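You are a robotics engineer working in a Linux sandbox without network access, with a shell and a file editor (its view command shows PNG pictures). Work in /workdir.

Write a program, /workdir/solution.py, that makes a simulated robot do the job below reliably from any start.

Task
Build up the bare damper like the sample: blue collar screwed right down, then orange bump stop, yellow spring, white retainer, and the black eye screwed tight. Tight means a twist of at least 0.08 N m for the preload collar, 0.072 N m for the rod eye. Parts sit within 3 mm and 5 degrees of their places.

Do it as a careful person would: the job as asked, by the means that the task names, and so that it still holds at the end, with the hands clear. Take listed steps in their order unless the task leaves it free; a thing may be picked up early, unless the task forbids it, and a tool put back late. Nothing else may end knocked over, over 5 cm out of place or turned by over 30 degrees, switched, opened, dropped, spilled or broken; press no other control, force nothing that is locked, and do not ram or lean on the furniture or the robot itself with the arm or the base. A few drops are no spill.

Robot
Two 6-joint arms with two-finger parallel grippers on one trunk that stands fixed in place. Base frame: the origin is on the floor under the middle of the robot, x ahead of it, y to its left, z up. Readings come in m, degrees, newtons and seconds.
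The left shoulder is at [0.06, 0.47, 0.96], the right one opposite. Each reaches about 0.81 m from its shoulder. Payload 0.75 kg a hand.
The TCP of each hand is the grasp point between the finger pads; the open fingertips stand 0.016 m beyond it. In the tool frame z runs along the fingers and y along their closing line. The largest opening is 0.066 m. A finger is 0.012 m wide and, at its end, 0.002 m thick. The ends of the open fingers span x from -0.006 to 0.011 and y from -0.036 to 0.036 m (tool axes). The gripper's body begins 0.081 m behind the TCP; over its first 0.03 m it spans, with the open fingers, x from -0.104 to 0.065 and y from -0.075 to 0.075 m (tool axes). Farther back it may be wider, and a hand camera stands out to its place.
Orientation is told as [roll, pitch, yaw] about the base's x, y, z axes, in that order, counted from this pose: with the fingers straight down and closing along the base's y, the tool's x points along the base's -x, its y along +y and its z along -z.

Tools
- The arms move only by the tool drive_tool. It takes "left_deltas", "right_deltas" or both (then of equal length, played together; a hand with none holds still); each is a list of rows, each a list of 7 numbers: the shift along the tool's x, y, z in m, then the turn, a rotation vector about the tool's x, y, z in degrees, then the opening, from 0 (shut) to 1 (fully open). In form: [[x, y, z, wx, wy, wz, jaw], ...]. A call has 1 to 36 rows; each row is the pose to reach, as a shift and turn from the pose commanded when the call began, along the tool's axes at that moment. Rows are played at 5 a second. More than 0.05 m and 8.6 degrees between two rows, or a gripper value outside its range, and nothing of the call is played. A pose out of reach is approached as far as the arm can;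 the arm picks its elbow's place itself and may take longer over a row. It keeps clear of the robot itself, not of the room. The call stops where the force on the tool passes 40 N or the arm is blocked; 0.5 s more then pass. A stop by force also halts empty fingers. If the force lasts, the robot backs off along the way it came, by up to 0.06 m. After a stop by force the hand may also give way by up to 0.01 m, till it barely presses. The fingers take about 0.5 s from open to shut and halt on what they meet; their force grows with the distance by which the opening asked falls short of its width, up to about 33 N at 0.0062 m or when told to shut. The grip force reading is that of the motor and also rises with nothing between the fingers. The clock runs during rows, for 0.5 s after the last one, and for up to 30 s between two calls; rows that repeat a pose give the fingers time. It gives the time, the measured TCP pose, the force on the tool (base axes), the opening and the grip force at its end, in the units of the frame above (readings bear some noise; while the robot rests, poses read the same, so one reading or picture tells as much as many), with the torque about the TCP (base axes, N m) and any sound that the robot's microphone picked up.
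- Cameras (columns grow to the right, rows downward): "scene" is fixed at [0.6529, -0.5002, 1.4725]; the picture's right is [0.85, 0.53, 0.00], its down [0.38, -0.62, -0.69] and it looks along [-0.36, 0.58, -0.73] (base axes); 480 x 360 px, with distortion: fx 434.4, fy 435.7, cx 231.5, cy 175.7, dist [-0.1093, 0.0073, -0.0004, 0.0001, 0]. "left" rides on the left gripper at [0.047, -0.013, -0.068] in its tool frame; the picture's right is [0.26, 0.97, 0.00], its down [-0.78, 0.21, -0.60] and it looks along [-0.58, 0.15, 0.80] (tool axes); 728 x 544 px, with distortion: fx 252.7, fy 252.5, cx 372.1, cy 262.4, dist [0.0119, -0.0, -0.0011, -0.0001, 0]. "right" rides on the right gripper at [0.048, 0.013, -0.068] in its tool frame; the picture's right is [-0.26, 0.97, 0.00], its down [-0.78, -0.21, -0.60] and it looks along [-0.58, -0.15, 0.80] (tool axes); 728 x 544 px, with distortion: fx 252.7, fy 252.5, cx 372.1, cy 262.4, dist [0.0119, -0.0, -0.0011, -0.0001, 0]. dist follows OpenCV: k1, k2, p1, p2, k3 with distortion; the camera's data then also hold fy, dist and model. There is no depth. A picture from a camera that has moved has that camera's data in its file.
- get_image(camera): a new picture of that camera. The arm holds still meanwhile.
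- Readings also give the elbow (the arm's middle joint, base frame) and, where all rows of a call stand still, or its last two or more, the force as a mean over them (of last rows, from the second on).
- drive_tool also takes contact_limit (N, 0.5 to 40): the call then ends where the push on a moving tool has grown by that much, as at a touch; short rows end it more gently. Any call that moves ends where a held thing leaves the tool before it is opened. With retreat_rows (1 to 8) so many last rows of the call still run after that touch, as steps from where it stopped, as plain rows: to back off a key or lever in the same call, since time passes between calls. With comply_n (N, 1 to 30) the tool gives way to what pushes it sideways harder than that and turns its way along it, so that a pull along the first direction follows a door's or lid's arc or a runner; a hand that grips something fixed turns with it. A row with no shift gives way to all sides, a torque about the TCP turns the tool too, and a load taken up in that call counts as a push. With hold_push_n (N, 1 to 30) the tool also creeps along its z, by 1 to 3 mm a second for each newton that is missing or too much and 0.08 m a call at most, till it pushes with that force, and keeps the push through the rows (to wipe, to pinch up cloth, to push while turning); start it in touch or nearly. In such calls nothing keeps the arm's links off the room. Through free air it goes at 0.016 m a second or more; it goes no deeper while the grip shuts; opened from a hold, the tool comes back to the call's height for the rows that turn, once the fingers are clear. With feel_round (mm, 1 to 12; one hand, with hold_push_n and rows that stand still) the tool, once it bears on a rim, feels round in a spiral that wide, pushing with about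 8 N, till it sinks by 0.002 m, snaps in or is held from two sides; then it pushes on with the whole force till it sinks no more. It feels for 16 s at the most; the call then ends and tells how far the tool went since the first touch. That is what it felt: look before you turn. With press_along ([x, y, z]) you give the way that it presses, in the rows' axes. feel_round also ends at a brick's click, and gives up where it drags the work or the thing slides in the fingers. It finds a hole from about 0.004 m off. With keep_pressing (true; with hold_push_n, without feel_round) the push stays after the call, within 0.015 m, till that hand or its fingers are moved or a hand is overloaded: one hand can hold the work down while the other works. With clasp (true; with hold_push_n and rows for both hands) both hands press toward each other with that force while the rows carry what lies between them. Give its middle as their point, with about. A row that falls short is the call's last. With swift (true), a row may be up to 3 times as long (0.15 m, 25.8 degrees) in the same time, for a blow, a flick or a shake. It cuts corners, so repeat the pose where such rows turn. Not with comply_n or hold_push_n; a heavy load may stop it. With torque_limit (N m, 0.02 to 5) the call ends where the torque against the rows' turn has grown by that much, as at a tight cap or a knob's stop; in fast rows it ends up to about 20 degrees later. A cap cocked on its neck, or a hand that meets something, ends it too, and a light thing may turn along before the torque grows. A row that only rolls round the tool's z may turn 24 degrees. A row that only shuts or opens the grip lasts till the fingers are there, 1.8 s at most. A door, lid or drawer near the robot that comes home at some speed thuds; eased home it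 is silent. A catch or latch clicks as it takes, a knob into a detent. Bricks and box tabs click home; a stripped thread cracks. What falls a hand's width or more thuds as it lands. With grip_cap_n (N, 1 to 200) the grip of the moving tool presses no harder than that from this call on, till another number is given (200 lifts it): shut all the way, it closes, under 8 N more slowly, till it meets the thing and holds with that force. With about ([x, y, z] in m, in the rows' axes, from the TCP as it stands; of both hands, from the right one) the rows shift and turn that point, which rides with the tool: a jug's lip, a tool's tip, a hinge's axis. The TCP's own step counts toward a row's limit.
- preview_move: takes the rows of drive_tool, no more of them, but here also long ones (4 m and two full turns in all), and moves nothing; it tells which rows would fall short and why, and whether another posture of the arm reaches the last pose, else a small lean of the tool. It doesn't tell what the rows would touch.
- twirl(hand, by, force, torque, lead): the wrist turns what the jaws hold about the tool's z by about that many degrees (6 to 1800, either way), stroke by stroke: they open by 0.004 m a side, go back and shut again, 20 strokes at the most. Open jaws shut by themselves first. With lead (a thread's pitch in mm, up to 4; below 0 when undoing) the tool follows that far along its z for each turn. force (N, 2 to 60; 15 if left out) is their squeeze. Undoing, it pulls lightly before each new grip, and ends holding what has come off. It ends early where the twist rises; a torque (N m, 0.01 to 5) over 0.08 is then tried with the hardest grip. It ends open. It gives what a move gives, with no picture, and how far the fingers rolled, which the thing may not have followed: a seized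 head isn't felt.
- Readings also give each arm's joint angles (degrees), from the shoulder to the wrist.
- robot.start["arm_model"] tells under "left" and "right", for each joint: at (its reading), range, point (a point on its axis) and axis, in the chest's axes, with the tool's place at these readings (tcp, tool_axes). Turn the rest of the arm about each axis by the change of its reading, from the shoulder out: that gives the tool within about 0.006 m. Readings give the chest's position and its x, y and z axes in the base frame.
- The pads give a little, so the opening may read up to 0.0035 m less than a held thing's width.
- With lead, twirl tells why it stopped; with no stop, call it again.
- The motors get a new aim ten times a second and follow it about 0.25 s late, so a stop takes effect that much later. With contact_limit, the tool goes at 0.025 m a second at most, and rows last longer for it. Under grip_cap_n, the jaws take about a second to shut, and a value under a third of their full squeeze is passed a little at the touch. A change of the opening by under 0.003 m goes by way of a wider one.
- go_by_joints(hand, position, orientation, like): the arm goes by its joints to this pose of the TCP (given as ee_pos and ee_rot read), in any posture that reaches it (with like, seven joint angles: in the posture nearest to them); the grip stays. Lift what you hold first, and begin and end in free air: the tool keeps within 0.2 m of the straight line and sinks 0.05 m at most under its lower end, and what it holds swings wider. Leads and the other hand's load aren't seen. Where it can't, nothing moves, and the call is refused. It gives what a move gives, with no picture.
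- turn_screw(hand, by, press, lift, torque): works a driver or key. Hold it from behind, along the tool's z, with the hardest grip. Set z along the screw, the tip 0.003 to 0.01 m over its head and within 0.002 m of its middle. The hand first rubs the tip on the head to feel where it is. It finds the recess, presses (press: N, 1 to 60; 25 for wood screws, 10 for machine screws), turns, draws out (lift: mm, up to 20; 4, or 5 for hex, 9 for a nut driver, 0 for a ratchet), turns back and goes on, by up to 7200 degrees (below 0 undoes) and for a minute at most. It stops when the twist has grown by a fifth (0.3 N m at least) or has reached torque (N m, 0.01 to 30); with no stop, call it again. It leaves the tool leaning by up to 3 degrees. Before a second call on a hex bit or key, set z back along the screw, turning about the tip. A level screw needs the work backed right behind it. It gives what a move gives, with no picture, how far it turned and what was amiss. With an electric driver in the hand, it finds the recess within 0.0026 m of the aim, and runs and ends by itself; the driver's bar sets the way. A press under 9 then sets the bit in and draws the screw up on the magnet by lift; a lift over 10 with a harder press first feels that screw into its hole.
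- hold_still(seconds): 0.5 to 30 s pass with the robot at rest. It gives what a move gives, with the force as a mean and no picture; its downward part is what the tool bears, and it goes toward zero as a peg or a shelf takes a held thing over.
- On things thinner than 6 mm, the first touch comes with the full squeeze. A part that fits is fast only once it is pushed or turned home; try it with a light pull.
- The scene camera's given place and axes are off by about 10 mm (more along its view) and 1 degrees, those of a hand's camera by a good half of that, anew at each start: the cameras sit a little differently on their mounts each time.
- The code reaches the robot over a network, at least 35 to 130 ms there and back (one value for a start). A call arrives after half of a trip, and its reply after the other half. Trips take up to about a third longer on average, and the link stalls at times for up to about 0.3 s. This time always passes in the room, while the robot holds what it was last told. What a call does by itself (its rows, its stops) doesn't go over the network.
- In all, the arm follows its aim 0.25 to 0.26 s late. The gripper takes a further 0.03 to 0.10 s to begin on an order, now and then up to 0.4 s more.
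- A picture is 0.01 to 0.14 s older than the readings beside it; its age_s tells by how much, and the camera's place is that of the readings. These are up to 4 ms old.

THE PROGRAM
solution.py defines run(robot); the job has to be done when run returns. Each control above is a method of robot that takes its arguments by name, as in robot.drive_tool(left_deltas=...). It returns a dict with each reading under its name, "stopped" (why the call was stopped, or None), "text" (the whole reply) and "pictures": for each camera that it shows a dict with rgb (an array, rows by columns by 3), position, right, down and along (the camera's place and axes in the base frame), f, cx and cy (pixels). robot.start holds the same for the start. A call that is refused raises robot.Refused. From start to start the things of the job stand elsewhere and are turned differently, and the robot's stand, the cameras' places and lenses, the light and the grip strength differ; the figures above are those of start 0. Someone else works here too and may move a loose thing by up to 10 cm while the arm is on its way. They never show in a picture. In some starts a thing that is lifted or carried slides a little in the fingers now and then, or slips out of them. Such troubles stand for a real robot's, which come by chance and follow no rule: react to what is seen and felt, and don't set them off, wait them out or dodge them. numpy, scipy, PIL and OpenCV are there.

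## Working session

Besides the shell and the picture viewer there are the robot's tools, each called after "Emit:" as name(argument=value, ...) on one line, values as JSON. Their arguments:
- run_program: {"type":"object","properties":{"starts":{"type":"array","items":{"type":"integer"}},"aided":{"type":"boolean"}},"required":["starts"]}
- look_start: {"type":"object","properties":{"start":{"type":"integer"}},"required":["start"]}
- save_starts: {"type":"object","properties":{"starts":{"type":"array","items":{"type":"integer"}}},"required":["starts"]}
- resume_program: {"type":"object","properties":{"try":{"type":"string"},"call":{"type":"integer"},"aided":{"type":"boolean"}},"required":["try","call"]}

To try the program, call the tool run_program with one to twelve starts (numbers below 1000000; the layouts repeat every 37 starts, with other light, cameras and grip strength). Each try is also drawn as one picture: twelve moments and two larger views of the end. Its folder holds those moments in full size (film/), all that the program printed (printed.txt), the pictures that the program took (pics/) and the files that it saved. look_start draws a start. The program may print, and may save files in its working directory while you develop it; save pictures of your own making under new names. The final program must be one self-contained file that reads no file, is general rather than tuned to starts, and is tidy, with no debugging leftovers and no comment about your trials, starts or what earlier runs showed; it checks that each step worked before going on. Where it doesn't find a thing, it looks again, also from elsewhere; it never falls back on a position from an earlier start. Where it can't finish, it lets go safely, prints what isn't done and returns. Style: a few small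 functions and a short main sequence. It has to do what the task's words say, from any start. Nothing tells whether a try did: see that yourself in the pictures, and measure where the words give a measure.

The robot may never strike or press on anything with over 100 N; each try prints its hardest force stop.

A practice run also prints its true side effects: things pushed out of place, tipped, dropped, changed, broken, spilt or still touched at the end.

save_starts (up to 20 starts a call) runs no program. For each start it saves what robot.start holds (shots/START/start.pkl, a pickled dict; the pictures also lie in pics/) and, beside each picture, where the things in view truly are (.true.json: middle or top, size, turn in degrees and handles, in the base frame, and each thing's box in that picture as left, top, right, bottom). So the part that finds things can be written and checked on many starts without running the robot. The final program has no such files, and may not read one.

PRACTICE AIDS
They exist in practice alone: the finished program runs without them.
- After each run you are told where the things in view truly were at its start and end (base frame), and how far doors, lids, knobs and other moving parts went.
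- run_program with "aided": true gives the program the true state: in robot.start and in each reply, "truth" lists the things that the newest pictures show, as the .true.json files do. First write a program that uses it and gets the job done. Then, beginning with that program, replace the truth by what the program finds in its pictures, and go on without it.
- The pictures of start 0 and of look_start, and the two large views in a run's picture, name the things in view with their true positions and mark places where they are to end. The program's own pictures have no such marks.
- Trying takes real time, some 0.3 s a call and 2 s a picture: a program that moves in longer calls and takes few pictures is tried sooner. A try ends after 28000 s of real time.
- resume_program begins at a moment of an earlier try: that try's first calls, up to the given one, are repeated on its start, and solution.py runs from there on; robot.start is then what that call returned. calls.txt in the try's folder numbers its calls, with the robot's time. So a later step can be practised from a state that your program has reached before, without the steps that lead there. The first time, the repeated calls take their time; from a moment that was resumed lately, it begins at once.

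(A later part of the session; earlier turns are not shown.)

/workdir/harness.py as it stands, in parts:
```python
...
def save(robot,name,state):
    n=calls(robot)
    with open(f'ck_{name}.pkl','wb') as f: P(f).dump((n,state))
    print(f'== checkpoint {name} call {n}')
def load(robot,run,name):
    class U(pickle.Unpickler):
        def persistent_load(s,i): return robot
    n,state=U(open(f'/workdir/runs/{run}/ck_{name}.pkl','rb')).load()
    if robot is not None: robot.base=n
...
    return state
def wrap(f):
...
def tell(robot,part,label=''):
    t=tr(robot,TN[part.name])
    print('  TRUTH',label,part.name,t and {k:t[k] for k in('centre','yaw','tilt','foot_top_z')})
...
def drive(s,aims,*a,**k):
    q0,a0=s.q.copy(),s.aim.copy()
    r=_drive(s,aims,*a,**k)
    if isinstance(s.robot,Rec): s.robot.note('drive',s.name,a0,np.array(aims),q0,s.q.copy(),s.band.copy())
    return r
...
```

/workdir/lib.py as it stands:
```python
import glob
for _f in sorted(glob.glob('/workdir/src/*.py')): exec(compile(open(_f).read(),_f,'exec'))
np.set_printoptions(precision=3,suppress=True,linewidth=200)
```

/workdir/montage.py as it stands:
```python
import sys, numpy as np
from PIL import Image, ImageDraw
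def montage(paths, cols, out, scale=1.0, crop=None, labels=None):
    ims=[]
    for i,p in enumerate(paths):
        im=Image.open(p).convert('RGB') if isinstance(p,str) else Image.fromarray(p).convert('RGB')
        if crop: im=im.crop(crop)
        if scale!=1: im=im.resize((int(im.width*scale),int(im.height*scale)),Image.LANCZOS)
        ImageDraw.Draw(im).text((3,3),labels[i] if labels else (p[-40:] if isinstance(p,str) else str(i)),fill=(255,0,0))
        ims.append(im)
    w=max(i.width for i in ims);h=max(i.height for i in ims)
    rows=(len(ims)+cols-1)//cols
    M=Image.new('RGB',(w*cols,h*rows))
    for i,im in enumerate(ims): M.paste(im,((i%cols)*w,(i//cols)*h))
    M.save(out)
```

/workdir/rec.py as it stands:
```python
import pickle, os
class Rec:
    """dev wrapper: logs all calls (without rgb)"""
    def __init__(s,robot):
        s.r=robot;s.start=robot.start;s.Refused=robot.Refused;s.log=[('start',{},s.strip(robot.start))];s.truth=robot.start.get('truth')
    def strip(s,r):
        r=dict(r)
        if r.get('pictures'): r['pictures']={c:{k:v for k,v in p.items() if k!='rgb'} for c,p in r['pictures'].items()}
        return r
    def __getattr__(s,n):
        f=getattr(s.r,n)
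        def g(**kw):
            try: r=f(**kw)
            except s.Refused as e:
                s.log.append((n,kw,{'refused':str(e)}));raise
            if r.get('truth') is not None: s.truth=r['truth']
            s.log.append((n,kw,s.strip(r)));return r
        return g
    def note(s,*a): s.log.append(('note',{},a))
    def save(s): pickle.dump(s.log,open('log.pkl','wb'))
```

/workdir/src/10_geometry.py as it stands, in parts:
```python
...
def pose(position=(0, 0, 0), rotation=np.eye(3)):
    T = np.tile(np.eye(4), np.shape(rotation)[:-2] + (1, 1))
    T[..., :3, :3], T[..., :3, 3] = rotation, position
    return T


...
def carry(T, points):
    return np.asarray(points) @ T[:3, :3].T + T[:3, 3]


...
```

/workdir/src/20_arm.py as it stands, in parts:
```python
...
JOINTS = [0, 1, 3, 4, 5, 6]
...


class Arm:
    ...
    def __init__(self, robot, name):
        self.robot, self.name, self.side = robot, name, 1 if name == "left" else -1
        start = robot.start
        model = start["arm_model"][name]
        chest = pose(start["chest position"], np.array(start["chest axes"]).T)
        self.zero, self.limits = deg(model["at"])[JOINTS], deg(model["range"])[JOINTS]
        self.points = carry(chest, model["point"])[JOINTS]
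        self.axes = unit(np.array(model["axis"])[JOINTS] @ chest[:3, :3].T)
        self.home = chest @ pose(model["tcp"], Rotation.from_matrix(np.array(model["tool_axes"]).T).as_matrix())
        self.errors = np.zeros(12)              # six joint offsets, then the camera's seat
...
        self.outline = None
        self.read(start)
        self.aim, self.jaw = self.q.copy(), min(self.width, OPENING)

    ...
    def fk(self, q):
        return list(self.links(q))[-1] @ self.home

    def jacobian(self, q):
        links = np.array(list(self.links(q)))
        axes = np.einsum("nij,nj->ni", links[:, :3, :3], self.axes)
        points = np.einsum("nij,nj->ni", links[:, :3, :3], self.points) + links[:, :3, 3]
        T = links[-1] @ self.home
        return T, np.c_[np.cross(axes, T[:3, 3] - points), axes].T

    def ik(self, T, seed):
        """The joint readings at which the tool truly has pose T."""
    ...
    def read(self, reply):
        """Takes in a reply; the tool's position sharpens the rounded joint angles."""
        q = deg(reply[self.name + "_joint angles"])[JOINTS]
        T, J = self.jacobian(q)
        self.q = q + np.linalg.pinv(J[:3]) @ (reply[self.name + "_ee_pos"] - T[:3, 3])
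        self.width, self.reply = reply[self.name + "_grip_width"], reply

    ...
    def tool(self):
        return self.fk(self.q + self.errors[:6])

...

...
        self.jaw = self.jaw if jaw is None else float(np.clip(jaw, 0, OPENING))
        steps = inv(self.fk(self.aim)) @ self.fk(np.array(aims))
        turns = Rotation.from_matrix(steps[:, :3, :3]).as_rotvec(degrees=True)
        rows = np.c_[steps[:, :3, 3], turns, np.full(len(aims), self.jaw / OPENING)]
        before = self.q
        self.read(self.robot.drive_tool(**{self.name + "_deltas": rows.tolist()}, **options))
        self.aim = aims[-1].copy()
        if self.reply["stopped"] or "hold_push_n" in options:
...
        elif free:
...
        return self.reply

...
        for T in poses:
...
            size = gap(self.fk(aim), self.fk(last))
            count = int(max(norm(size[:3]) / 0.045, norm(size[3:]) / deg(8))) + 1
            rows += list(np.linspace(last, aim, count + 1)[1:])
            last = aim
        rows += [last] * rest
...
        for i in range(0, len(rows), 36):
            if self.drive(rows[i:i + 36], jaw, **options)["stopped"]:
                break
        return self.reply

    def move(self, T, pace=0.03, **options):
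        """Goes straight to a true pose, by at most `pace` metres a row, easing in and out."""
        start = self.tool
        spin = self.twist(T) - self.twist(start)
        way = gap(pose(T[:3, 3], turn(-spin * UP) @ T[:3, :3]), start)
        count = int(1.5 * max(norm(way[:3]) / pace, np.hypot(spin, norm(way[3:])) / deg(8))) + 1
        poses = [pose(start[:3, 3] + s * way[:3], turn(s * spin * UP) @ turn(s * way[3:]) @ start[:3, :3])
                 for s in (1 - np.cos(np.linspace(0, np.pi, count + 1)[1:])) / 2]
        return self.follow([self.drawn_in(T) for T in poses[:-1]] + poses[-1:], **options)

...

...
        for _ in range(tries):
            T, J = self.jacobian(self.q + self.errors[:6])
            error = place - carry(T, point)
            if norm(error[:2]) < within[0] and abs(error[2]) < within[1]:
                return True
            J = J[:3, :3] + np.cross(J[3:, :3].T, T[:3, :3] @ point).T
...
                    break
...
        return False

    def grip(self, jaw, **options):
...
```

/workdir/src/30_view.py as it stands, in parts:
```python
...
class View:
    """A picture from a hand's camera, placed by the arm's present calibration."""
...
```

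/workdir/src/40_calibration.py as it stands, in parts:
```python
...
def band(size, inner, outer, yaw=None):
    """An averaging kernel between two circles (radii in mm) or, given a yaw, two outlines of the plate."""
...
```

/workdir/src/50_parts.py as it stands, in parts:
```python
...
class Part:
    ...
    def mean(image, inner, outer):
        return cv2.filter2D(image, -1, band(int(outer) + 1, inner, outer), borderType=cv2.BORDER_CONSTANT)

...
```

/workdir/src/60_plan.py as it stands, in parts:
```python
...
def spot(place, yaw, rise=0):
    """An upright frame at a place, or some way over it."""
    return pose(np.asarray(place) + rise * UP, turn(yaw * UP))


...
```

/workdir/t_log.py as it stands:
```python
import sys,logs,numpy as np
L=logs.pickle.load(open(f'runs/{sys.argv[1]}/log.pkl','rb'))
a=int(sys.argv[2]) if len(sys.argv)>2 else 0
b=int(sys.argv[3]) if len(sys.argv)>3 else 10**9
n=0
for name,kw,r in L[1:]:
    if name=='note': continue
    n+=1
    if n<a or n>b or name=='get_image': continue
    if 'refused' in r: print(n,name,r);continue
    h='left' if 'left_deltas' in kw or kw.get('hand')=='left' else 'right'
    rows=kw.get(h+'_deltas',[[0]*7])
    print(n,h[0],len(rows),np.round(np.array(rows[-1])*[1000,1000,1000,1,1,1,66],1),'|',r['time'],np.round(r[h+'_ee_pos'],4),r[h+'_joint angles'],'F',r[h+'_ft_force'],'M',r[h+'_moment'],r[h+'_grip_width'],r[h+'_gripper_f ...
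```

Emit:
resume_program(try="011_start0", call=81)

```text
start 0: the program ran to its end; ended at 183 s after 32 calls; force stops 0; side effects: dp collar is still touched; picture: runs/013_start0/film.png
truly, at the start (base frame, m): bump stop middle [0.316, 0.022, 0.756], turned -69.0 degrees; coil spring middle [0.354, 0.153, 0.787], turned -109.0 degrees; spring retainer middle [0.524, -0.143, 0.754], turned -100.0 degrees; preload collar middle [0.384, 0.054, 0.754], turned -77.0 degrees; rod eye middle [0.415, -0.05, 0.765], turned 19.0 degrees; wheel nut middle [0.442, 0.216, 0.78], turned -75.0 degrees; wheel nut middle [0.41, 0.247, 0.78], turned -25.0 degrees; hub carrier middle [0.445, 0.216, 0.766], turned -75.0 degrees; hub carrier middle [0.411, 0.25, 0.766], turned -25.0 degrees; model shock absorber middle [0.482, 0.178, 0.757], turned -45.0 degrees; model shock absorber middle [0.507, 0.153, 0.757], turned -45.0 degrees; shock absorber rod middle [0.5, 0.196, 0.757], slid to -0.0 (shut 0.0, open 0.011); tester switch middle [0.516, 0.247, 0.78], slid to 0.0 (shut 0.0, open 0.01); shock absorber rod middle [0.525, 0.171, 0.757], slid to -0.0 (shut 0.0, open 0.011); tester knob middle [0.541, 0.265, 0.782], turned to 45.0 degrees (shut 0.0, open 135.0); drive shaft middle [0.402, 0.345, 0.753], turned -49.0 degrees
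truly, at the end (base frame, m): bump stop middle [0.316, 0.022, 0.756], turned -69.0 degrees; coil spring middle [0.354, 0.153, 0.787], turned -109.0 degrees; spring retainer middle [0.524, -0.143, 0.754], turned -100.0 degrees; preload collar middle [0.477, -0.001, 0.936], turned -87.0 degrees; rod eye middle [0.415, -0.05, 0.765], turned 19.0 degrees; narrow model wheel middle [0.643, 0.028, 0.771], turned 5.0 degrees; model shock absorber middle [0.507, 0.153, 0.757], turned -45.0 degrees; shock absorber rod middle [0.525, 0.171, 0.757], slid to -0.0 (shut 0.0, open 0.011); model shock absorber middle [0.482, 0.178, 0.757], turned -45.0 degrees; shock absorber rod middle [0.5, 0.196, 0.757], slid to -0.0 (shut 0.0, open 0.011); wheel nut middle [0.442, 0.216, 0.78], turned -75.0 degrees; hub carrier middle [0.445, 0.216, 0.766], turned -75.0 degrees; wide model wheel middle [0.721, -0.042, 0.776], turned -45.0 degrees; tester switch middle [0.516, 0.247, 0.78], slid to 0.0 (shut 0.0, open 0.01); wheel nut middle [0.41, 0.247, 0.78], turned -25.0 degrees; narrow model wheel middle [0.718, 0.103, 0.771], turned 30.0 degrees
truly, parts that move: shock absorber rod slides from 0 (shut) to 11 (open) mm: -0 at the start, -0 to -0 on the way, -0 at the end; tester switch slides from 0 (shut) to 10 (open) mm: 0 at the start, 0 to 0 on the way, 0 at the end; tester knob turns from 0 (shut) to 135 (open) degrees: 45 at the start, 45 to 45 on the way, 45 at the end
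iny [-0.01 -0.05 -0.11 -0.    0.01  0.  ] [0.3 0.2 1.2] [-0.08, 0.12, -1.12] [0.07, 0.02, -0.02]
tiny [ 0.01 -0.06 -0.12 -0.1   0.    0.  ] [0.4 0.2 1.4] [0.31, 0.21, -1.18] [0.05, 0.03, -0.03]
0.1 [ 0.01 -0.05 -0.17 -0.1   0.05  0.  ] [0.4 0.2 1.6] [0.6, 0.49, -1.1] [0.06, 0.01, 0.01]
0.1 [ 0.02 -0.07 -0.19 -0.09 -0.01 -0.  ] [0.5 0.5 2.1] [0.6, 0.67, -1.32] [0.06, -0.01, -0.01]
0.1 [ 0.02 -0.09 -0.21 -0.1  -0.01 -0.  ] [0.6 0.5 2.4] [-4.91, -4.97, -3.11] [0.16, -0.09, -0.03]
0.1 [-0.   -0.1  -0.22 -0.1  -0.02 -0.  ] [0.8 0.4 2.6] [-4.9, -4.95, -3.04] [0.1, -0.11, 0.01]
0.1 [-0.   -0.09 -0.29 -0.1   0.01  0.  ] [0.9 0.5 2.9] [-4.22, -4.45, -2.81] [0.1, -0.09, -0.04]
0.1 [-0.   -0.13 -0.29 -0.1   0.02  0.  ] [0.9 0.5 3.3] [-3.75, -3.58, -2.49] [0.1, -0.08, 0.0]
1 [-0.01 -0.09 -0.41 -0.1   0.08 -0.  ] [1.1 0.6 3.6] [-5.97, -6.2, -2.97] [0.1, -0.04, -0.07]
1 [-0.03 -0.09 -0.58 -0.08  0.32 -0.  ] [1.1 0.4 4.4] [-8.21, -9.03, -4.38] [0.11, -0.1, 0.0]
1 [-0.04 -0.09 -0.61 -0.08  0.29 -0.  ] [1.3 0.5 4.7] [-4.34, -4.84, -1.95] [-0.04, 0.02, -0.05]
1 [-0.04 -0.09 -0.62 -0.08  0.28 -0.  ] [1.4 0.5 4.8] [-0.08, 0.21, -0.24] [0.05, -0.03, -0.01]
1 [-0.04 -0.09 -0.62 -0.08  0.28 -0.  ] [1.4 0.5 4.8] [1.71, 2.59, 0.79] [-0.08, 0.12, 0.0]
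1 [-0.05 -0.1  -0.61 -0.09  0.29 -0.  ] [1.4 0.4 4.8] [2.03, 1.92, 0.65] [-0.07, 0.1, -0.03]
back [-0.05 -0.12 -0.58 -0.09  0.23  0.  ] [1.5 0.4 4.8] [1.88, 1.91, 0.77] [-0.1, 0.07, 0.01]
back [-0.06 -0.12 -0.57 -0.09  0.24  0.  ] [1.5 0.3 4.8] [1.39, 1.65, 0.42] [-0.08, 0.05, 0.0]
back [-0.07 -0.16 -0.56 -0.09  0.26  0.  ] [1.5 0.2 5.1] [-3.64, -3.55, -2.0] [0.16, -0.09, -0.01]
back [-0.07 -0.17 -0.57 -0.09  0.25  0.  ] [1.6 0.2 5.3] [-2.77, -2.57, -1.88] [0.13, -0.08, -0.03]
back [-0.07 -0.17 -0.57 -0.09  0.25  0.  ] [1.6 0.2 5.3] [5.76, 6.7, 2.33] [-0.18, 0.16, -0.01]
back [-0.08 -0.18 -0.56 -0.09  0.27  0.  ] [1.6 0.1 5.3] [-1.94, -2.02, -1.73] [0.12, -0.13, -0.03]
roll [-0.09 -0.14 -0.67  0.1   0.44  0.3 ] [1.1 0.3 5.4] [-6.07, -6.41, -3.25] [0.11, -0.22, 0.01]
roll [-0.07 -0.11 -0.7   0.11  0.2   0.3 ] [1.5 1.1 5.7] [6.34, 6.92, 2.32] [-0.15, 0.22, 0.01]
roll [-0.06 -0.13 -0.59  0.11  0.12  0.3 ] [1.4 1.  5.2] [7.89, 8.98, 3.43] [-0.17, 0.24, -0.01]
roll [-0.09 -0.16 -0.52  0.1   0.1   0.3 ] [1.5 0.7 5.1] [7.54, 8.16, 2.55] [-0.13, 0.23, 0.0]
roll [-0.09 -0.15 -0.52  0.1   0.1   0.3 ] [1.5 0.7 5. ] [3.06, 3.69, 1.52] [-0.06, 0.15, 0.0]
roll [-0.1  -0.15 -0.52  0.1   0.1   0.3 ] [1.6 0.6 5. ] [2.53, 2.9, 0.79] [-0.1, 0.14, 0.01]
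```

```bash
cd /workdir; head -12 runs/013_start0/printed.txt
```

```text
tiny [ 0.01 -0.01 -0.06  0.    0.04  0.  ] [0.  0.1 0.4] [-0.72, -1.0, -1.86] [0.05, 0.04, -0.03]
tiny [ 0.02 -0.02 -0.08  0.    0.02  0.  ] [-0.   0.3  0.7] [-0.76, -0.32, -2.02] [0.05, 0.01, 0.01]
tiny [ 0.01 -0.03 -0.1   0.    0.02  0.  ] [0.1 0.3 0.9] [-0.32, -0.18, -1.54] [0.06, 0.02, 0.0]
tiny [ 0.01 -0.04 -0.12  0.   -0.   -0.  ] [0.2 0.4 1.2] [-0.21, -0.18, -1.65] [0.05, 0.0, -0.02]
tiny [-0.01 -0.05 -0.11 -0.    0.01  0.  ] [0.3 0.2 1.2] [-0.08, 0.12, -1.12] [0.07, 0.02, -0.02]
tiny [ 0.01 -0.06 -0.12 -0.1   0.    0.  ] [0.4 0.2 1.4] [0.31, 0.21, -1.18] [0.05, 0.03, -0.03]
0.1 [ 0.01 -0.05 -0.17 -0.1   0.05  0.  ] [0.4 0.2 1.6] [0.6, 0.49, -1.1] [0.06, 0.01, 0.01]
0.1 [ 0.02 -0.07 -0.19 -0.09 -0.01 -0.  ] [0.5 0.5 2.1] [0.6, 0.67, -1.32] [0.06, -0.01, -0.01]
0.1 [ 0.02 -0.09 -0.21 -0.1  -0.01 -0.  ] [0.6 0.5 2.4] [-4.91, -4.97, -3.11] [0.16, -0.09, -0.03]
0.1 [-0.   -0.1  -0.22 -0.1  -0.02 -0.  ] [0.8 0.4 2.6] [-4.9, -4.95, -3.04] [0.1, -0.11, 0.01]
0.1 [-0.   -0.09 -0.29 -0.1   0.01  0.  ] [0.9 0.5 2.9] [-4.22, -4.45, -2.81] [0.1, -0.09, -0.04]
0.1 [-0.   -0.13 -0.29 -0.1   0.02  0.  ] [0.9 0.5 3.3] [-3.75, -3.58, -2.49] [0.1, -0.08, 0.0]
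```

```bash
cd /workdir; python - <<'E'
import re
s=open('src/20_arm.py').read()
s=s.replace('''SLACK = deg([0.1, 0.7, 0.3, 0.15, 0.2, 0.2])    # how far a joint's aim must lead before it moves
NUDGE = deg([0.03, 0.1, 0.06])                  # least change of aim for a joint that sticks
''','''SLACK = deg([0.12, 0.8, 0.35, 0.15, 0.2, 0.2])  # about how far a joint's aim must lead before it moves
TRUST = np.array([0.7, 1, 0.4, 0.4, 0.4, 0.4])  # how much one reading tells of that
NUDGE = deg([0.03, 0.1, 0.08])                  # least change of aim for a joint that sticks
STIFFNESS = np.array([80, 80, 80, 10, 10, 10])  # N m per radian
''')
s=s.replace('''        self.bias = np.zeros(6)                 # aim minus reading, midway through the friction
''','''        self.band = np.array([-SLACK, SLACK])   # aim minus reading at which a joint gives way, back and forth
        self.lead = np.zeros(6)                 # where in that band the aim lies, from -1 to 1
''')
a=s.index('    def drive(');b=s.index('    def move(')
s=s[:a]+'''    def lag(self, lead):
        return self.band.mean(axis=0) + lead * (self.band[1] - self.band[0]) / 2

    def drive(self, aims, jaw=None, free=True, **options):
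        """Plays joint aims as rows; in free air it learns the friction from them."""
        self.jaw = self.jaw if jaw is None else float(np.clip(jaw, 0, OPENING))
        steps = inv(self.fk(self.aim)) @ self.fk(np.array(aims))
        turns = Rotation.from_matrix(steps[:, :3, :3]).as_rotvec(degrees=True)
        rows = np.c_[steps[:, :3, 3], turns, np.full(len(aims), self.jaw / OPENING)]
        before = self.q
        self.read(self.robot.drive_tool(**{self.name + "_deltas": rows.tolist()}, **options))
        self.aim = aims[-1].copy()
        if self.reply["stopped"] or "hold_push_n" in options:
            self.aim, self.lead = self.q + self.lag(0), np.zeros(6)
        elif free:
            for edge, way in zip(self.band, (-1, 1)):
                miss = self.aim - self.q - edge
                slid = (way * self.lead > 0.99) & (way * (self.q - before) > deg(0.08))
                edge += TRUST * miss * (slid | (way * miss > 0))
            self.band = self.lag(0) + np.outer((-1, 1), np.maximum(self.lag(1) - self.lag(0), SLACK / 2))
        return self.reply

    def follow(self, poses, jaw=None, rest=0, press=0, **options):
        """Leads the tool through true poses, each joint's aim ahead by its friction, pressing down if told to."""
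        q, last, rows = self.q, self.aim, []
        for T in poses:
            previous, q = q, self.ik(T, q)
            self.lead = np.clip(self.lead + 4 * (q - previous) / SLACK, -1, 1)
            aim = q + self.lag(self.lead) - press * self.jacobian(q + self.errors[:6])[1][2] / STIFFNESS
            size = gap(self.fk(aim), self.fk(last))
            count = int(max(norm(size[:3]) / 0.045, norm(size[3:]) / deg(8))) + 1
            rows += list(np.linspace(last, aim, count + 1)[1:])
            last = aim
        rows += [last] * rest
        options.setdefault("free", not press and len(rows) <= 36)
        for i in range(0, len(rows), 36):
            if self.drive(rows[i:i + 36], jaw, **options)["stopped"]:
                break
        return self.reply

'''+s[b:]
a=s.index('    def settle(')
s=s[:a]+'''    def settle(self, place, point=(0, 0, 0), within=(0.0007, 0.001), tries=10):
        """Brings a point of the tool to a place, sideways and in height, by the three big joints."""
        for _ in range(tries):
            T, J = self.jacobian(self.q + self.errors[:6])
            error = place - carry(T, point)
            if norm(error[:2]) < within[0] and abs(error[2]) < within[1]:
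                return True
            J = J[:3, :3] + np.cross(J[3:, :3].T, T[:3, :3] @ point).T
            change = np.zeros(6)
            for joints in ([0, 2], [0, 1, 2]):
                change[joints] = np.linalg.lstsq((J.T * [1, 1, within[0] / within[1] * 0.5])[joints].T,
                                                 error * [1, 1, within[0] / within[1] * 0.5])[0]
                if abs(error - J @ change[:3])[2] < 0.8 * within[1]:
                    break
            needed = norm(J[:2] * change[:3], axis=0) / within[0] + abs(J[2] * change[:3]) / within[1] > 0.35
            way, aim = np.sign(change[:3]) * needed, self.aim.copy()
            self.lead[:3] = np.where(needed, way, self.lead[:3])
            aim[:3] += way * np.maximum(way * (self.q + change + self.lag(self.lead) - aim)[:3], NUDGE)
            self.drive([aim] * 3)
        return False

    def grip(self, jaw, **options):
        return self.drive([self.aim] * 3, jaw, free=False, **options)
'''
open('src/20_arm.py','w').write(s)
s=open('harness.py').read()
s=s.replace("s.q.copy(),s.bias.copy())","s.q.copy(),s.band.copy())")
s=s.replace("    if robot is not None: robot.base=n\n","""    if robot is not None: robot.base=n
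    for a in (state if isinstance(state,Bench) else state[0]).arms:
        if not hasattr(a,'band'): a.band=np.array([a.bias-SLACK,a.bias+SLACK]);a.lead=np.zeros(6)
""")
open('harness.py','w').write(s)
E
cat > solution.py <<'E'
import sys
sys.path.insert(0,'/workdir')
from harness import *
@wrap
def run(robot):
    b,arm,lean,yaws,held=load(robot,'011_start0','hover')
    part=COLLAR;D=np.degrees
    np.set_printoptions(precision=1)
    yaw=yaws[14]
    def at(h,yaw): return spot(b.foot,yaw,h)@inv(held)
    def st(l):
        P=arm.tool@held
        print(l,(P[:3,3]-b.foot)*1000,'tilt',D(P[:2,2]),arm.reply['right_ft_force'],arm.reply['stopped'] or '')
    arm.move(at(0.145,yaw),rest=2);st('m')
    arm.move(at(0.097,yaw),pace=0.008,rest=2);st('m')
    n=len(robot.log)
    print(arm.settle(b.foot+0.095*UP,held[:3,3],within=(0.0006,0.003)),(len(robot.log)-n)//2);st('s')
    View(arm);tell(robot,part)
    save(robot,'body',(b,arm,lean,yaws,held))
    for h in (0.08,0.06,0.05,0.045,0.04):
        arm.move(at(h,yaw),pace=0.003,rest=2,free=h>0.07);st(h)
        View(arm);tell(robot,part)
    save(robot,'thread',(b,arm,lean,yaws,held))
    print(D(arm.band))
E
```

```text
(no output)
```

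Emit:
resume_program(try="011_start0", call=81, aided=true)

```text
start 0: the program ran to its end; ended at 162 s after 15 calls; force stops 0; side effects: dp collar is still touched; picture: runs/014_start0/film.png
truly, at the start (base frame, m): bump stop middle [0.316, 0.022, 0.756], turned -69.0 degrees; coil spring middle [0.354, 0.153, 0.787], turned -109.0 degrees; spring retainer middle [0.524, -0.143, 0.754], turned -100.0 degrees; preload collar middle [0.384, 0.054, 0.754], turned -77.0 degrees; rod eye middle [0.415, -0.05, 0.765], turned 19.0 degrees; wheel nut middle [0.442, 0.216, 0.78], turned -75.0 degrees; wheel nut middle [0.41, 0.247, 0.78], turned -25.0 degrees; hub carrier middle [0.445, 0.216, 0.766], turned -75.0 degrees; hub carrier middle [0.411, 0.25, 0.766], turned -25.0 degrees; model shock absorber middle [0.482, 0.178, 0.757], turned -45.0 degrees; model shock absorber middle [0.507, 0.153, 0.757], turned -45.0 degrees; shock absorber rod middle [0.5, 0.196, 0.757], slid to -0.0 (shut 0.0, open 0.011); tester switch middle [0.516, 0.247, 0.78], slid to 0.0 (shut 0.0, open 0.01); shock absorber rod middle [0.525, 0.171, 0.757], slid to -0.0 (shut 0.0, open 0.011); tester knob middle [0.541, 0.265, 0.782], turned to 45.0 degrees (shut 0.0, open 135.0); drive shaft middle [0.402, 0.345, 0.753], turned -49.0 degrees
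truly, at the end (base frame, m): bump stop middle [0.316, 0.022, 0.756], turned -69.0 degrees; coil spring middle [0.354, 0.153, 0.787], turned -109.0 degrees; spring retainer middle [0.524, -0.143, 0.754], turned -100.0 degrees; preload collar middle [0.477, -0.004, 0.795], turned -58.0 degrees; rod eye middle [0.415, -0.05, 0.765], turned 19.0 degrees; model shock absorber middle [0.507, 0.153, 0.757], turned -45.0 degrees; narrow model wheel middle [0.643, 0.028, 0.771], turned 5.0 degrees; shock absorber rod middle [0.525, 0.171, 0.757], slid to -0.0 (shut 0.0, open 0.011); model shock absorber middle [0.482, 0.178, 0.757], turned -45.0 degrees; shock absorber rod middle [0.5, 0.196, 0.757], slid to -0.0 (shut 0.0, open 0.011); hub carrier middle [0.445, 0.216, 0.766], turned -75.0 degrees; wide model wheel middle [0.721, -0.042, 0.776], turned -45.0 degrees; tester switch middle [0.516, 0.247, 0.78], slid to 0.0 (shut 0.0, open 0.01); narrow model wheel middle [0.718, 0.103, 0.771], turned 30.0 degrees; hub carrier middle [0.411, 0.25, 0.766], turned -25.0 degrees; tester knob middle [0.541, 0.265, 0.782], turned to 45.0 degrees (shut 0.0, open 135.0)
truly, parts that move: shock absorber rod slides from 0 (shut) to 11 (open) mm: -0 at the start, -0 to -0 on the way, -0 at the end; tester switch slides from 0 (shut) to 10 (open) mm: 0 at the start, 0 to 0 on the way, 0 at the end; tester knob turns from 0 (shut) to 135 (open) degrees: 45 at the start, 45 to 45 on the way, 45 at the end
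m [ -1.5  -0.8 146.2] tilt [-0.1 -0.2] [-11.7, -12.4, -3.3] 
m [-1.3 -1.1 93.3] tilt [ 0.1 -0. ] [1.8, 1.5, 3.4] 
True 2
s [-0.4 -0.2 94.9] tilt [-0.  -0.4] [9.5, 9.5, -2.3] 
  TRUTH  blue collar {'centre': [0.477, -0.004, 0.849], 'yaw': -72.0, 'tilt': 0, 'foot_top_z': [0.844, 0.853]}
== checkpoint body call 86
0.08 [-0.7 -0.9 83.4] tilt [-0.  -0.3] [0.3, -0.6, 3.3] 
  TRUTH  blue collar {'centre': [0.477, -0.004, 0.837], 'yaw': -59.0, 'tilt': 2, 'foot_top_z': [0.832, 0.842]}
0.06 [-0.8 -0.5 57.5] tilt [0.1 0.1] [-2.4, -1.6, 3.2] 
  TRUTH  blue collar {'centre': [0.477, -0.004, 0.811], 'yaw': -58.0, 'tilt': 1, 'foot_top_z': [0.806, 0.816]}
0.05 [-0.7 -0.4 46.9] tilt [0.2 0.2] [2.5, 3.7, 3.7] 
  TRUTH  blue collar {'centre': [0.477, -0.004, 0.8], 'yaw': -59.0, 'tilt': 1, 'foot_top_z': [0.795, 0.805]}
0.045 [-0.4 -0.2 42. ] tilt [0.2 0.2] [-0.6, -0.5, 4.9] 
  TRUTH  blue collar {'centre': [0.477, -0.004, 0.795], 'yaw': -58.0, 'tilt': 0, 'foot_top_z': [0.791, 0.8]}
0.04 [-0.2  0.1 41.8] tilt [ 0.2 -0. ] [1.2, 0.8, 12.2] 
  TRUTH  blue collar {'centre': [0.477, -0.004, 0.795], 'yaw': -58.0, 'tilt': 0, 'foot_top_z': [0.791, 0.8]}
== checkpoint thread call 96
[[-0.1 -2.   0.2 -0.5 -0.4  0.1]
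 [ 0.2  0.6  0.9 -0.3 -0.2  0.3]]
```

```bash
cd /workdir; python t_log.py 014_start0 | cut -c1-190; python -c "
from montage import montage
import glob
f=sorted(glob.glob('runs/014_start0/pics/*.png'))[-6:]
montage(f,3,'view/m.png',scale=2,crop=(220,90,470,400))
"
```

```text
1 r 16 [ -4.3  -1.9  -1.1 -30.2  -1.4 -63.    0. ] | 145.1 [ 0.475 -0.006  0.919] [45.3, 41.4, 0.0, 57.6, 10.7, 56.7, -22.8] F [-11.7, -12.4, -3.3] M [0.11, -0.19, -0.08] 0.0329 33.0  
2 r 12 [29.  -0.8 51.4 -0.   0.9  0.4  0. ] | 148.1 [ 0.476 -0.006  0.866] [45.2, 44.6, 0.0, 62.1, 11.8, 49.4, -24.7] F [1.8, 1.5, 3.4] M [-0.22, 0.13, 0.05] 0.0329 32.7  
3 r 3 [-3.3 -0.7 -1.9  0.1 -0.5 -0.1  0. ] | 149.3 [ 0.477 -0.006  0.864] [45.2, 44.9, 0.0, 61.9, 11.8, 49.3, -24.5] F [-0.1, 0.4, 2.9] M [-0.15, 0.18, 0.09] 0.0329 33.1  
4 r 3 [-14.6  -0.9 -21.8   0.7  -2.3  -0.4   0. ] | 150.5 [ 0.477 -0.006  0.868] [45.2, 44.5, 0.0, 62.0, 12.0, 49.1, -24.6] F [9.5, 9.5, -2.3] M [-0.07, 0.03, 0.01] 0.0329 33.1  
6 r 10 [24.9  4.2 34.8 -0.8  3.   0.1  0. ] | 153.3 [ 0.477 -0.006  0.857] [45.2, 45.2, 0.0, 62.9, 12.0, 47.7, -24.7] F [0.3, -0.6, 3.3] M [-0.05, 0.11, 0.05] 0.032 33.0  
8 r 14 [11.2  0.4 23.  -0.2  0.4  0.1  0. ] | 156.8 [ 0.477 -0.006  0.831] [45.3, 47.6, 0.0, 63.5, 12.4, 45.1, -25.5] F [-2.4, -1.6, 3.2] M [-0.05, 0.13, 0.03] 0.032 33.2  
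10 r 6 [ 4.4 -0.3  9.   0.   0.   0.   0. ] | 158.7 [ 0.477 -0.006  0.82 ] [45.3, 48.7, 0.0, 63.5, 12.4, 44.2, -25.5] F [2.5, 3.7, 3.7] M [-0.18, 0.13, 0.08] 0.032 33.6  
12 r 4 [ 2.8 -2.3  4.2  0.1 -0.   0.2  0. ] | 160.2 [ 0.478 -0.006  0.815] [45.3, 49.1, 0.0, 63.7, 12.6, 43.6, -25.9] F [-0.6, -0.5, 4.9] M [-0.16, 0.05, 0.05] 0.032 32.8  
14 r 4 [ 2.4 -0.8  4.4  0.   0.   0.1  0. ] | 161.8 [ 0.478 -0.005  0.815] [45.2, 49.1, 0.0, 63.7, 12.9, 43.4, -26.2] F [1.2, 0.8, 12.2] M [-0.28, 0.21, 0.05] 0.032 33.1  
```

View /workdir/view/m.png

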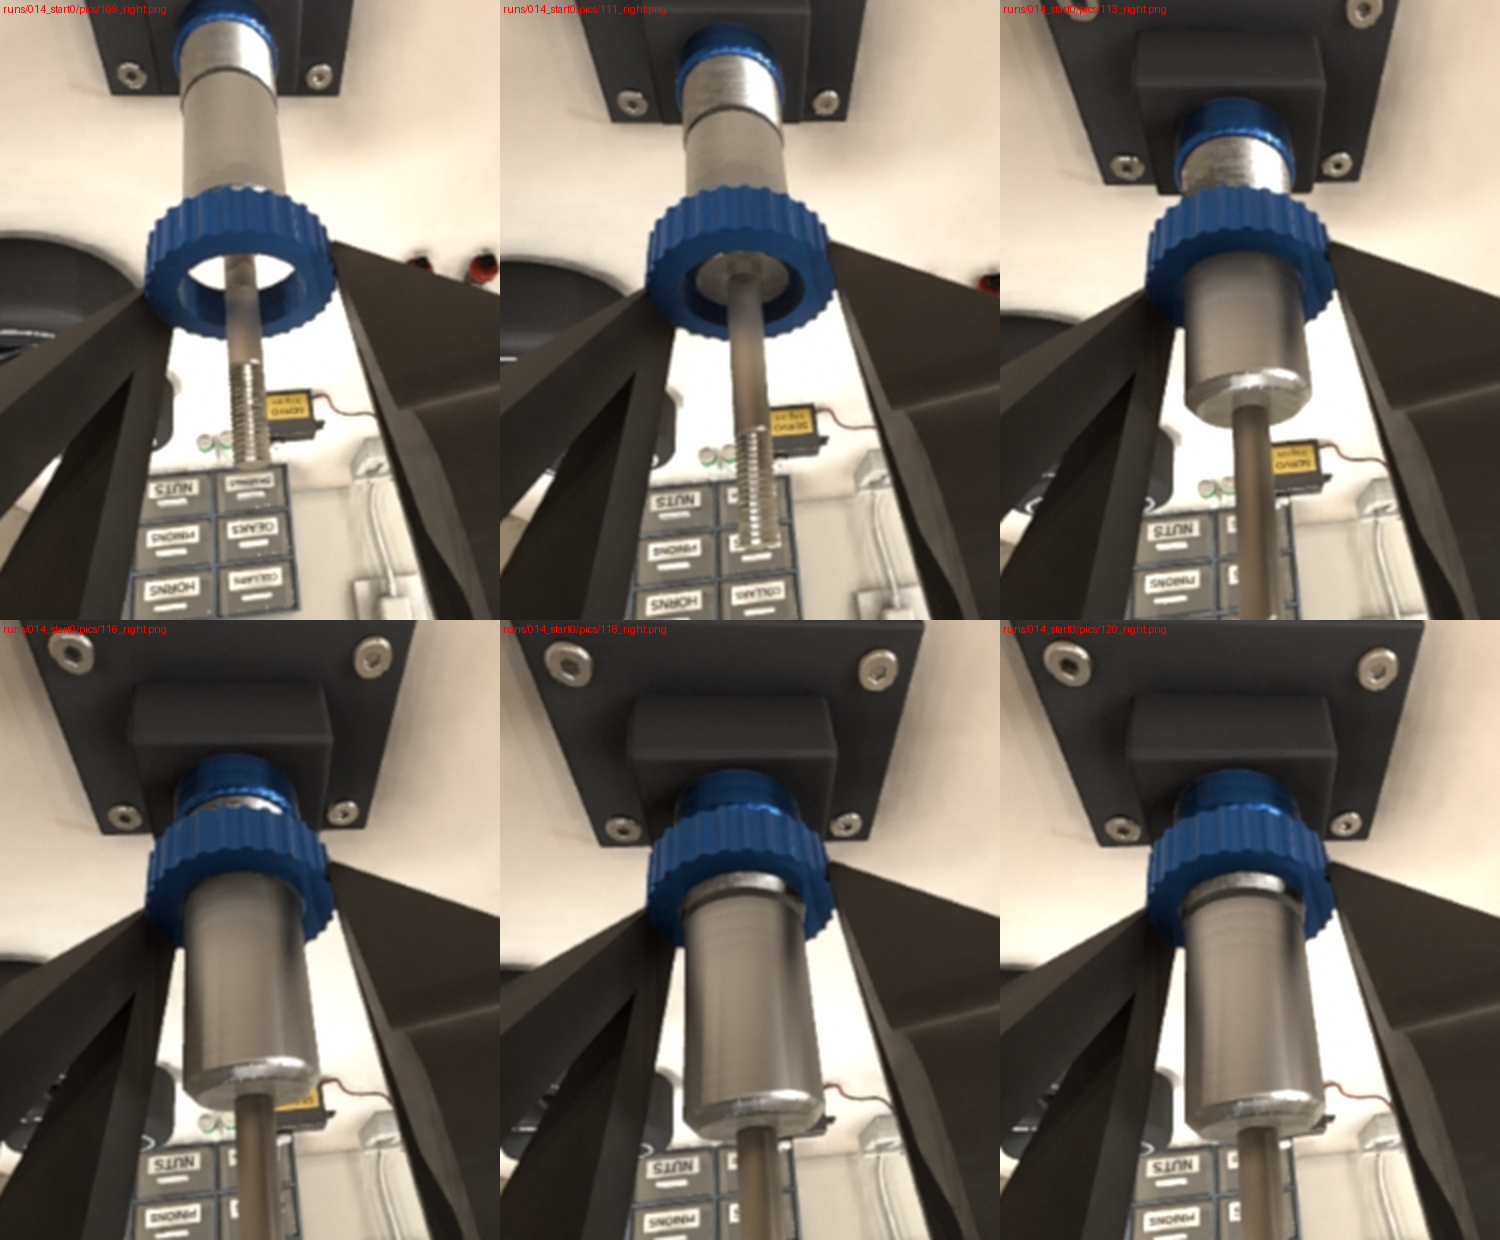

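```bash
cd /workdir; cat > solution.py <<'E'
import sys
sys.path.insert(0,'/workdir')
from harness import *
@wrap
def run(robot):
    b,arm,lean,yaws,held=load(robot,'014_start0','thread')
    part=COLLAR;D=np.degrees
    np.set_printoptions(precision=1)
    def at(h,yaw): return spot(b.foot,yaw,h)@inv(held)
    def st(l):
        P=arm.tool@held;r=arm.reply
        print(l,(P[:3,3]-b.foot)*1000,'tilt',D(P[:2,2]),'yaw',D(np.arctan2(P[1,0],P[0,0])).round(1),'lag',D(arm.aim-arm.q),r.get('right_mean force',r['right_ft_force']),r['right_moment'],r['right_grip_width'],r['stopped'] or '')
    for dz in (-3,-3,3,3,3,3,3):
        a=arm.ik(pose(dz*0.001*UP)@arm.fk(arm.aim+arm.errors[:6]),arm.aim)
        arm.drive([a]*4,free=False);st(dz)
    def stroke(y0,y1,h0,h1,**k):
        n=int(abs(y1-y0)/deg(7))+1
        arm.follow([at(h0+(h1-h0)*s,y0+(y1-y0)*s) for s in np.linspace(0,1,n+1)[1:]],free=False,**k)
    def height(): return ((arm.tool@held)[:3,3]-b.foot)[2]
    stroke(yaws[14],yaws[2],0.040,0.039,rest=2);st('turn');View(arm);tell(robot,part)
    for i in range(3):
        h=height()
        arm.grip(0.045);st('open')
        stroke(yaws[2],yaws[-2],h,h,rest=1);st('back');View(arm);tell(robot,part)
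        arm.grip(0);st('shut')
        stroke(yaws[-2],yaws[2],h-0.001,h-0.002,rest=2);st('turn');View(arm);tell(robot,part)
    save(robot,'turned',(b,arm,lean,yaws,held))
E
```

```text
(no output)
```

Emit:
resume_program(try="014_start0", call=96, aided=true)

```text
start 0: the program ran to its end; ended at 214 s after 27 calls; force stops 0; side effects: dp collar is still touched; picture: runs/015_start0/film.png
truly, at the start (base frame, m): bump stop middle [0.316, 0.022, 0.756], turned -69.0 degrees; coil spring middle [0.354, 0.153, 0.787], turned -109.0 degrees; spring retainer middle [0.524, -0.143, 0.754], turned -100.0 degrees; preload collar middle [0.384, 0.054, 0.754], turned -77.0 degrees; rod eye middle [0.415, -0.05, 0.765], turned 19.0 degrees; wheel nut middle [0.442, 0.216, 0.78], turned -75.0 degrees; wheel nut middle [0.41, 0.247, 0.78], turned -25.0 degrees; hub carrier middle [0.445, 0.216, 0.766], turned -75.0 degrees; hub carrier middle [0.411, 0.25, 0.766], turned -25.0 degrees; model shock absorber middle [0.482, 0.178, 0.757], turned -45.0 degrees; model shock absorber middle [0.507, 0.153, 0.757], turned -45.0 degrees; shock absorber rod middle [0.5, 0.196, 0.757], slid to -0.0 (shut 0.0, open 0.011); tester switch middle [0.516, 0.247, 0.78], slid to 0.0 (shut 0.0, open 0.01); shock absorber rod middle [0.525, 0.171, 0.757], slid to -0.0 (shut 0.0, open 0.011); tester knob middle [0.541, 0.265, 0.782], turned to 45.0 degrees (shut 0.0, open 135.0); drive shaft middle [0.402, 0.345, 0.753], turned -49.0 degrees
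truly, at the end (base frame, m): bump stop middle [0.316, 0.022, 0.756], turned -69.0 degrees; coil spring middle [0.354, 0.153, 0.787], turned -109.0 degrees; spring retainer middle [0.524, -0.143, 0.754], turned -100.0 degrees; preload collar middle [0.477, -0.004, 0.795], turned -60.0 degrees; rod eye middle [0.415, -0.05, 0.765], turned 19.0 degrees; model shock absorber middle [0.507, 0.153, 0.757], turned -45.0 degrees; narrow model wheel middle [0.643, 0.028, 0.771], turned 5.0 degrees; shock absorber rod middle [0.525, 0.171, 0.757], slid to -0.0 (shut 0.0, open 0.011); model shock absorber middle [0.482, 0.178, 0.757], turned -45.0 degrees; shock absorber rod middle [0.5, 0.196, 0.757], slid to -0.0 (shut 0.0, open 0.011); hub carrier middle [0.445, 0.216, 0.766], turned -75.0 degrees; wide model wheel middle [0.721, -0.042, 0.776], turned -45.0 degrees; tester switch middle [0.516, 0.247, 0.78], slid to 0.0 (shut 0.0, open 0.01); hub carrier middle [0.411, 0.25, 0.766], turned -25.0 degrees; narrow model wheel middle [0.718, 0.103, 0.771], turned 30.0 degrees; top desk cabinet drawer middle [0.491, -0.06, 0.526], slid to 0.0 (shut 0.0, open 0.315)
truly, parts that move: shock absorber rod slides from 0 (shut) to 11 (open) mm: -0 at the start, -0 to -0 on the way, -0 at the end; tester switch slides from 0 (shut) to 10 (open) mm: 0 at the start, 0 to 0 on the way, 0 at the end; tester knob turns from 0 (shut) to 135 (open) degrees: 45 at the start, 45 to 45 on the way, 45 at the end; top desk cabinet drawer slides from 0 (shut) to 315 (open) mm: 0 at the start, 0 to 0 on the way, 0 at the end
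urn [ 0.6  0.2 41.2] tilt [-0.1  0. ] yaw 3.4 lag [ 0.2  0.7  0.6 -0.5 -0.6  0.4] [-11.31, -15.5, 6.86] [0.3, -0.02, 0.08] 0.033 
  TRUTH  blue collar {'centre': [0.477, -0.004, 0.795], 'yaw': -132.0, 'tilt': 0, 'foot_top_z': [0.791, 0.8]}
open [ 0.4 -0.1 41.4] tilt [-0.   0.2] yaw 3.3 lag [ 0.2  0.6  0.7 -0.5 -0.8  0.4] [-4.11, -6.12, -0.45] [0.21, -0.11, 0.06] 0.0449 
back [-1.9 -1.7 34.1] tilt [0.7 0.5] yaw 98.3 lag [-0.1  0.   0.1 -0.3 -0.2 -0.2] [-14.5, -12.1, 1.6] [0.05, -0.19, -0.09] 0.0449 
  TRUTH  blue collar {'centre': [0.477, -0.004, 0.795], 'yaw': -132.0, 'tilt': 0, 'foot_top_z': [0.791, 0.8]}
shut [-0.2 -1.9 34.1] tilt [0.7 0.6] yaw 98.4 lag [ 0.  -0.4  1.  -0.2 -0.8 -0.2] [-12.1, -10.15, 0.93] [0.06, -0.19, -0.07] 0.0327 
turn [-1.2  0.2 34.1] tilt [0.2 0.1] yaw 3.6 lag [ 0.1  0.2  0.2 -0.6  0.1  0.3] [-9.01, -12.6, 1.45] [0.28, -0.08, 0.12] 0.0326 
  TRUTH  blue collar {'centre': [0.477, -0.004, 0.795], 'yaw': 129.0, 'tilt': 0, 'foot_top_z': [0.791, 0.8]}
open [-1.3  0.1 34.2] tilt [0.3 0.2] yaw 3.6 lag [ 0.1  0.1  0.2 -0.6 -0.1  0.3] [-2.47, -3.58, -0.65] [0.17, -0.15, 0.09] 0.0446 
back [-2.7 -1.4 26.6] tilt [0.8 0.6] yaw 98.2 lag [-0.2  0.   0.1 -0.2 -0.3 -0.4] [-14.9, -12.3, 2.3] [0.1, -0.17, -0.12] 0.0446 
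  TRUTH  blue collar {'centre': [0.477, -0.004, 0.795], 'yaw': 129.0, 'tilt': 0, 'foot_top_z': [0.791, 0.8]}
shut [-0.2 -1.4 27.1] tilt [0.6 0.3] yaw 98.2 lag [ 0.  -0.2  0.5 -0.4 -0.3 -0. ] [-0.03, -0.64, 2.92] [-0.21, 0.13, 0.08] 0.0319 
turn [-0.6  0.3 27.2] tilt [-0.1  0.1] yaw 3.3 lag [ 0.1  0.1  0.2 -0.2  0.1 -0.2] [-7.42, -11.93, 1.05] [0.45, -0.05, 0.12] 0.0319 
  TRUTH  blue collar {'centre': [0.477, -0.004, 0.795], 'yaw': 33.0, 'tilt': 0, 'foot_top_z': [0.79, 0.799]}
open [-0.5  0.3 27.3] tilt [-0.1  0.1] yaw 3.3 lag [ 0.1  0.1  0.3 -0.2  0.  -0.2] [-0.77, -1.59, -0.62] [0.17, -0.1, 0.05] 0.0448 
back [ 1.  -2.8 21.6] tilt [0.6 0.5] yaw 98.0 lag [ 0.1 -0.1  0.7 -0.1 -0.6 -0.4] [-12.9, -11.1, 2.1] [0.06, -0.21, -0.05] 0.045 
  TRUTH  blue collar {'centre': [0.477, -0.004, 0.795], 'yaw': 33.0, 'tilt': 0, 'foot_top_z': [0.79, 0.799]}
shut [ 2.6 -2.7 21.3] tilt [0.4 0.3] yaw 98.3 lag [ 0.2 -0.3  1.1 -0.2 -0.6  0.1] [-4.43, -5.57, 2.37] [0.1, 0.21, 0.29] 0.0411 
turn [-2.6 -0.  23.6] tilt [0.4 0.3] yaw 3.7 lag [ 0.   0.6  0.2 -0.8 -0.5  0.7] [-12.61, -16.85, 6.76] [0.37, 0.07, 0.19] 0.0305 
  TRUTH  blue collar {'centre': [0.477, -0.004, 0.795], 'yaw': -60.0, 'tilt': 0, 'foot_top_z': [0.79, 0.799]}
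== checkpoint turned call 123
```

```bash
cd /workdir; head -18 runs/015_start0/printed.txt
```

```text
-3 [-0.2 -0.1 41.5] tilt [0.3 0.1] yaw 63.5 lag [-0.1  0.9  1.3 -0.3 -1.4 -0.1] [-5.64, -5.92, 11.85] [-0.23, 0.27, 0.12] 0.0331 
-3 [ 0.   0.2 41.1] tilt [0.2 0. ] yaw 63.4 lag [-0.1  1.2  1.3 -0.2 -1.6 -0.2] [-6.94, -7.37, 14.45] [-0.32, 0.25, 0.1] 0.033 
3 [ 0.2  0.2 41. ] tilt [ 0.3 -0.1] yaw 63.4 lag [-0.   0.9  1.2 -0.5 -1.1 -0. ] [-1.7, -2.11, 13.8] [-0.34, 0.22, 0.09] 0.033 
3 [ 0.2  0.2 41. ] tilt [ 0.2 -0.1] yaw 63.4 lag [-0.   0.6  1.1 -0.5 -0.8  0.1] [-2.62, -2.75, 11.32] [-0.08, 0.0, 0.03] 0.033 
3 [ 0.1  0.1 41.1] tilt [ 0.3 -0.1] yaw 63.4 lag [-0.   0.3  1.1 -0.6 -0.5  0.2] [-2.36, -1.98, 8.41] [0.1, -0.19, -0.07] 0.033 
3 [-0.   0.1 41.2] tilt [ 0.3 -0.1] yaw 63.4 lag [-0.   0.   1.  -0.7 -0.2  0.3] [-0.98, -0.25, 5.14] [0.23, -0.26, -0.09] 0.033 
3 [-0.1 -0.2 41.3] tilt [0.3 0.1] yaw 63.5 lag [-0.  -0.3  1.1 -0.6 -0.   0.4] [-3.8, -1.7, -0.73] [0.33, -0.28, -0.07] 0.033 
turn [ 0.6  0.2 41.2] tilt [-0.1  0. ] yaw 3.4 lag [ 0.2  0.7  0.6 -0.5 -0.6  0.4] [-11.31, -15.5, 6.86] [0.3, -0.02, 0.08] 0.033 
  TRUTH  blue collar {'centre': [0.477, -0.004, 0.795], 'yaw': -132.0, 'tilt': 0, 'foot_top_z': [0.791, 0.8]}
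open [ 0.4 -0.1 41.4] tilt [-0.   0.2] yaw 3.3 lag [ 0.2  0.6  0.7 -0.5 -0.8  0.4] [-4.11, -6.12, -0.45] [0.21, -0.11, 0.06] 0.0449 
back [-1.9 -1.7 34.1] tilt [0.7 0.5] yaw 98.3 lag [-0.1  0.   0.1 -0.3 -0.2 -0.2] [-14.5, -12.1, 1.6] [0.05, -0.19, -0.09] 0.0449 
  TRUTH  blue collar {'centre': [0.477, -0.004, 0.795], 'yaw': -132.0, 'tilt': 0, 'foot_top_z': [0.791, 0.8]}
shut [-0.2 -1.9 34.1] tilt [0.7 0.6] yaw 98.4 lag [ 0.  -0.4  1.  -0.2 -0.8 -0.2] [-12.1, -10.15, 0.93] [0.06, -0.19, -0.07] 0.0327 
turn [-1.2  0.2 34.1] tilt [0.2 0.1] yaw 3.6 lag [ 0.1  0.2  0.2 -0.6  0.1  0.3] [-9.01, -12.6, 1.45] [0.28, -0.08, 0.12] 0.0326 
  TRUTH  blue collar {'centre': [0.477, -0.004, 0.795], 'yaw': 129.0, 'tilt': 0, 'foot_top_z': [0.791, 0.8]}
open [-1.3  0.1 34.2] tilt [0.3 0.2] yaw 3.6 lag [ 0.1  0.1  0.2 -0.6 -0.1  0.3] [-2.47, -3.58, -0.65] [0.17, -0.15, 0.09] 0.0446 
back [-2.7 -1.4 26.6] tilt [0.8 0.6] yaw 98.2 lag [-0.2  0.   0.1 -0.2 -0.3 -0.4] [-14.9, -12.3, 2.3] [0.1, -0.17, -0.12] 0.0446 
  TRUTH  blue collar {'centre': [0.477, -0.004, 0.795], 'yaw': 129.0, 'tilt': 0, 'foot_top_z': [0.791, 0.8]}
```

```bash
cd /workdir; python - <<'E'
import pickle
L=pickle.load(open('/workdir/runs/015_start0/log.pkl','rb'))
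for n,kw,r in L[10:30]:
    if n!='note': print(n,[ (t['yaw'],t['centre']) for t in r.get('truth',[]) or [] if t['name']=='preload collar'], [k for k in r if not k.startswith(('left','right'))])
E
```

```text
drive_tool [(-73.0, [0.477, -0.004, 0.795])] ['stopped', 'text', 'time', 'chest position', 'chest axes', 'truth', 'pictures']
drive_tool [(-73.0, [0.477, -0.004, 0.796])] ['stopped', 'text', 'time', 'chest position', 'chest axes', 'truth', 'pictures']
drive_tool [(-132.0, [0.477, -0.004, 0.795])] ['stopped', 'text', 'time', 'chest position', 'chest axes', 'truth', 'pictures']
get_image [(-132.0, [0.477, -0.004, 0.795])] ['stopped', 'text', 'taken', 'truth', 'pictures']
drive_tool [(-132.0, [0.477, -0.004, 0.795])] ['stopped', 'text', 'time', 'chest position', 'chest axes', 'truth', 'pictures']
drive_tool [(-132.0, [0.477, -0.004, 0.795])] ['stopped', 'text', 'time', 'chest position', 'chest axes', 'truth', 'pictures']
get_image [(-132.0, [0.477, -0.004, 0.795])] ['stopped', 'text', 'taken', 'truth', 'pictures']
drive_tool [(-135.0, [0.477, -0.004, 0.795])] ['stopped', 'text', 'time', 'chest position', 'chest axes', 'truth', 'pictures']
drive_tool [(129.0, [0.477, -0.004, 0.795])] ['stopped', 'text', 'time', 'chest position', 'chest axes', 'truth', 'pictures']
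get_image [(129.0, [0.477, -0.004, 0.795])] ['stopped', 'text', 'taken', 'truth', 'pictures']
drive_tool [(129.0, [0.477, -0.004, 0.795])] ['stopped', 'text', 'time', 'chest position', 'chest axes', 'truth', 'pictures']
```

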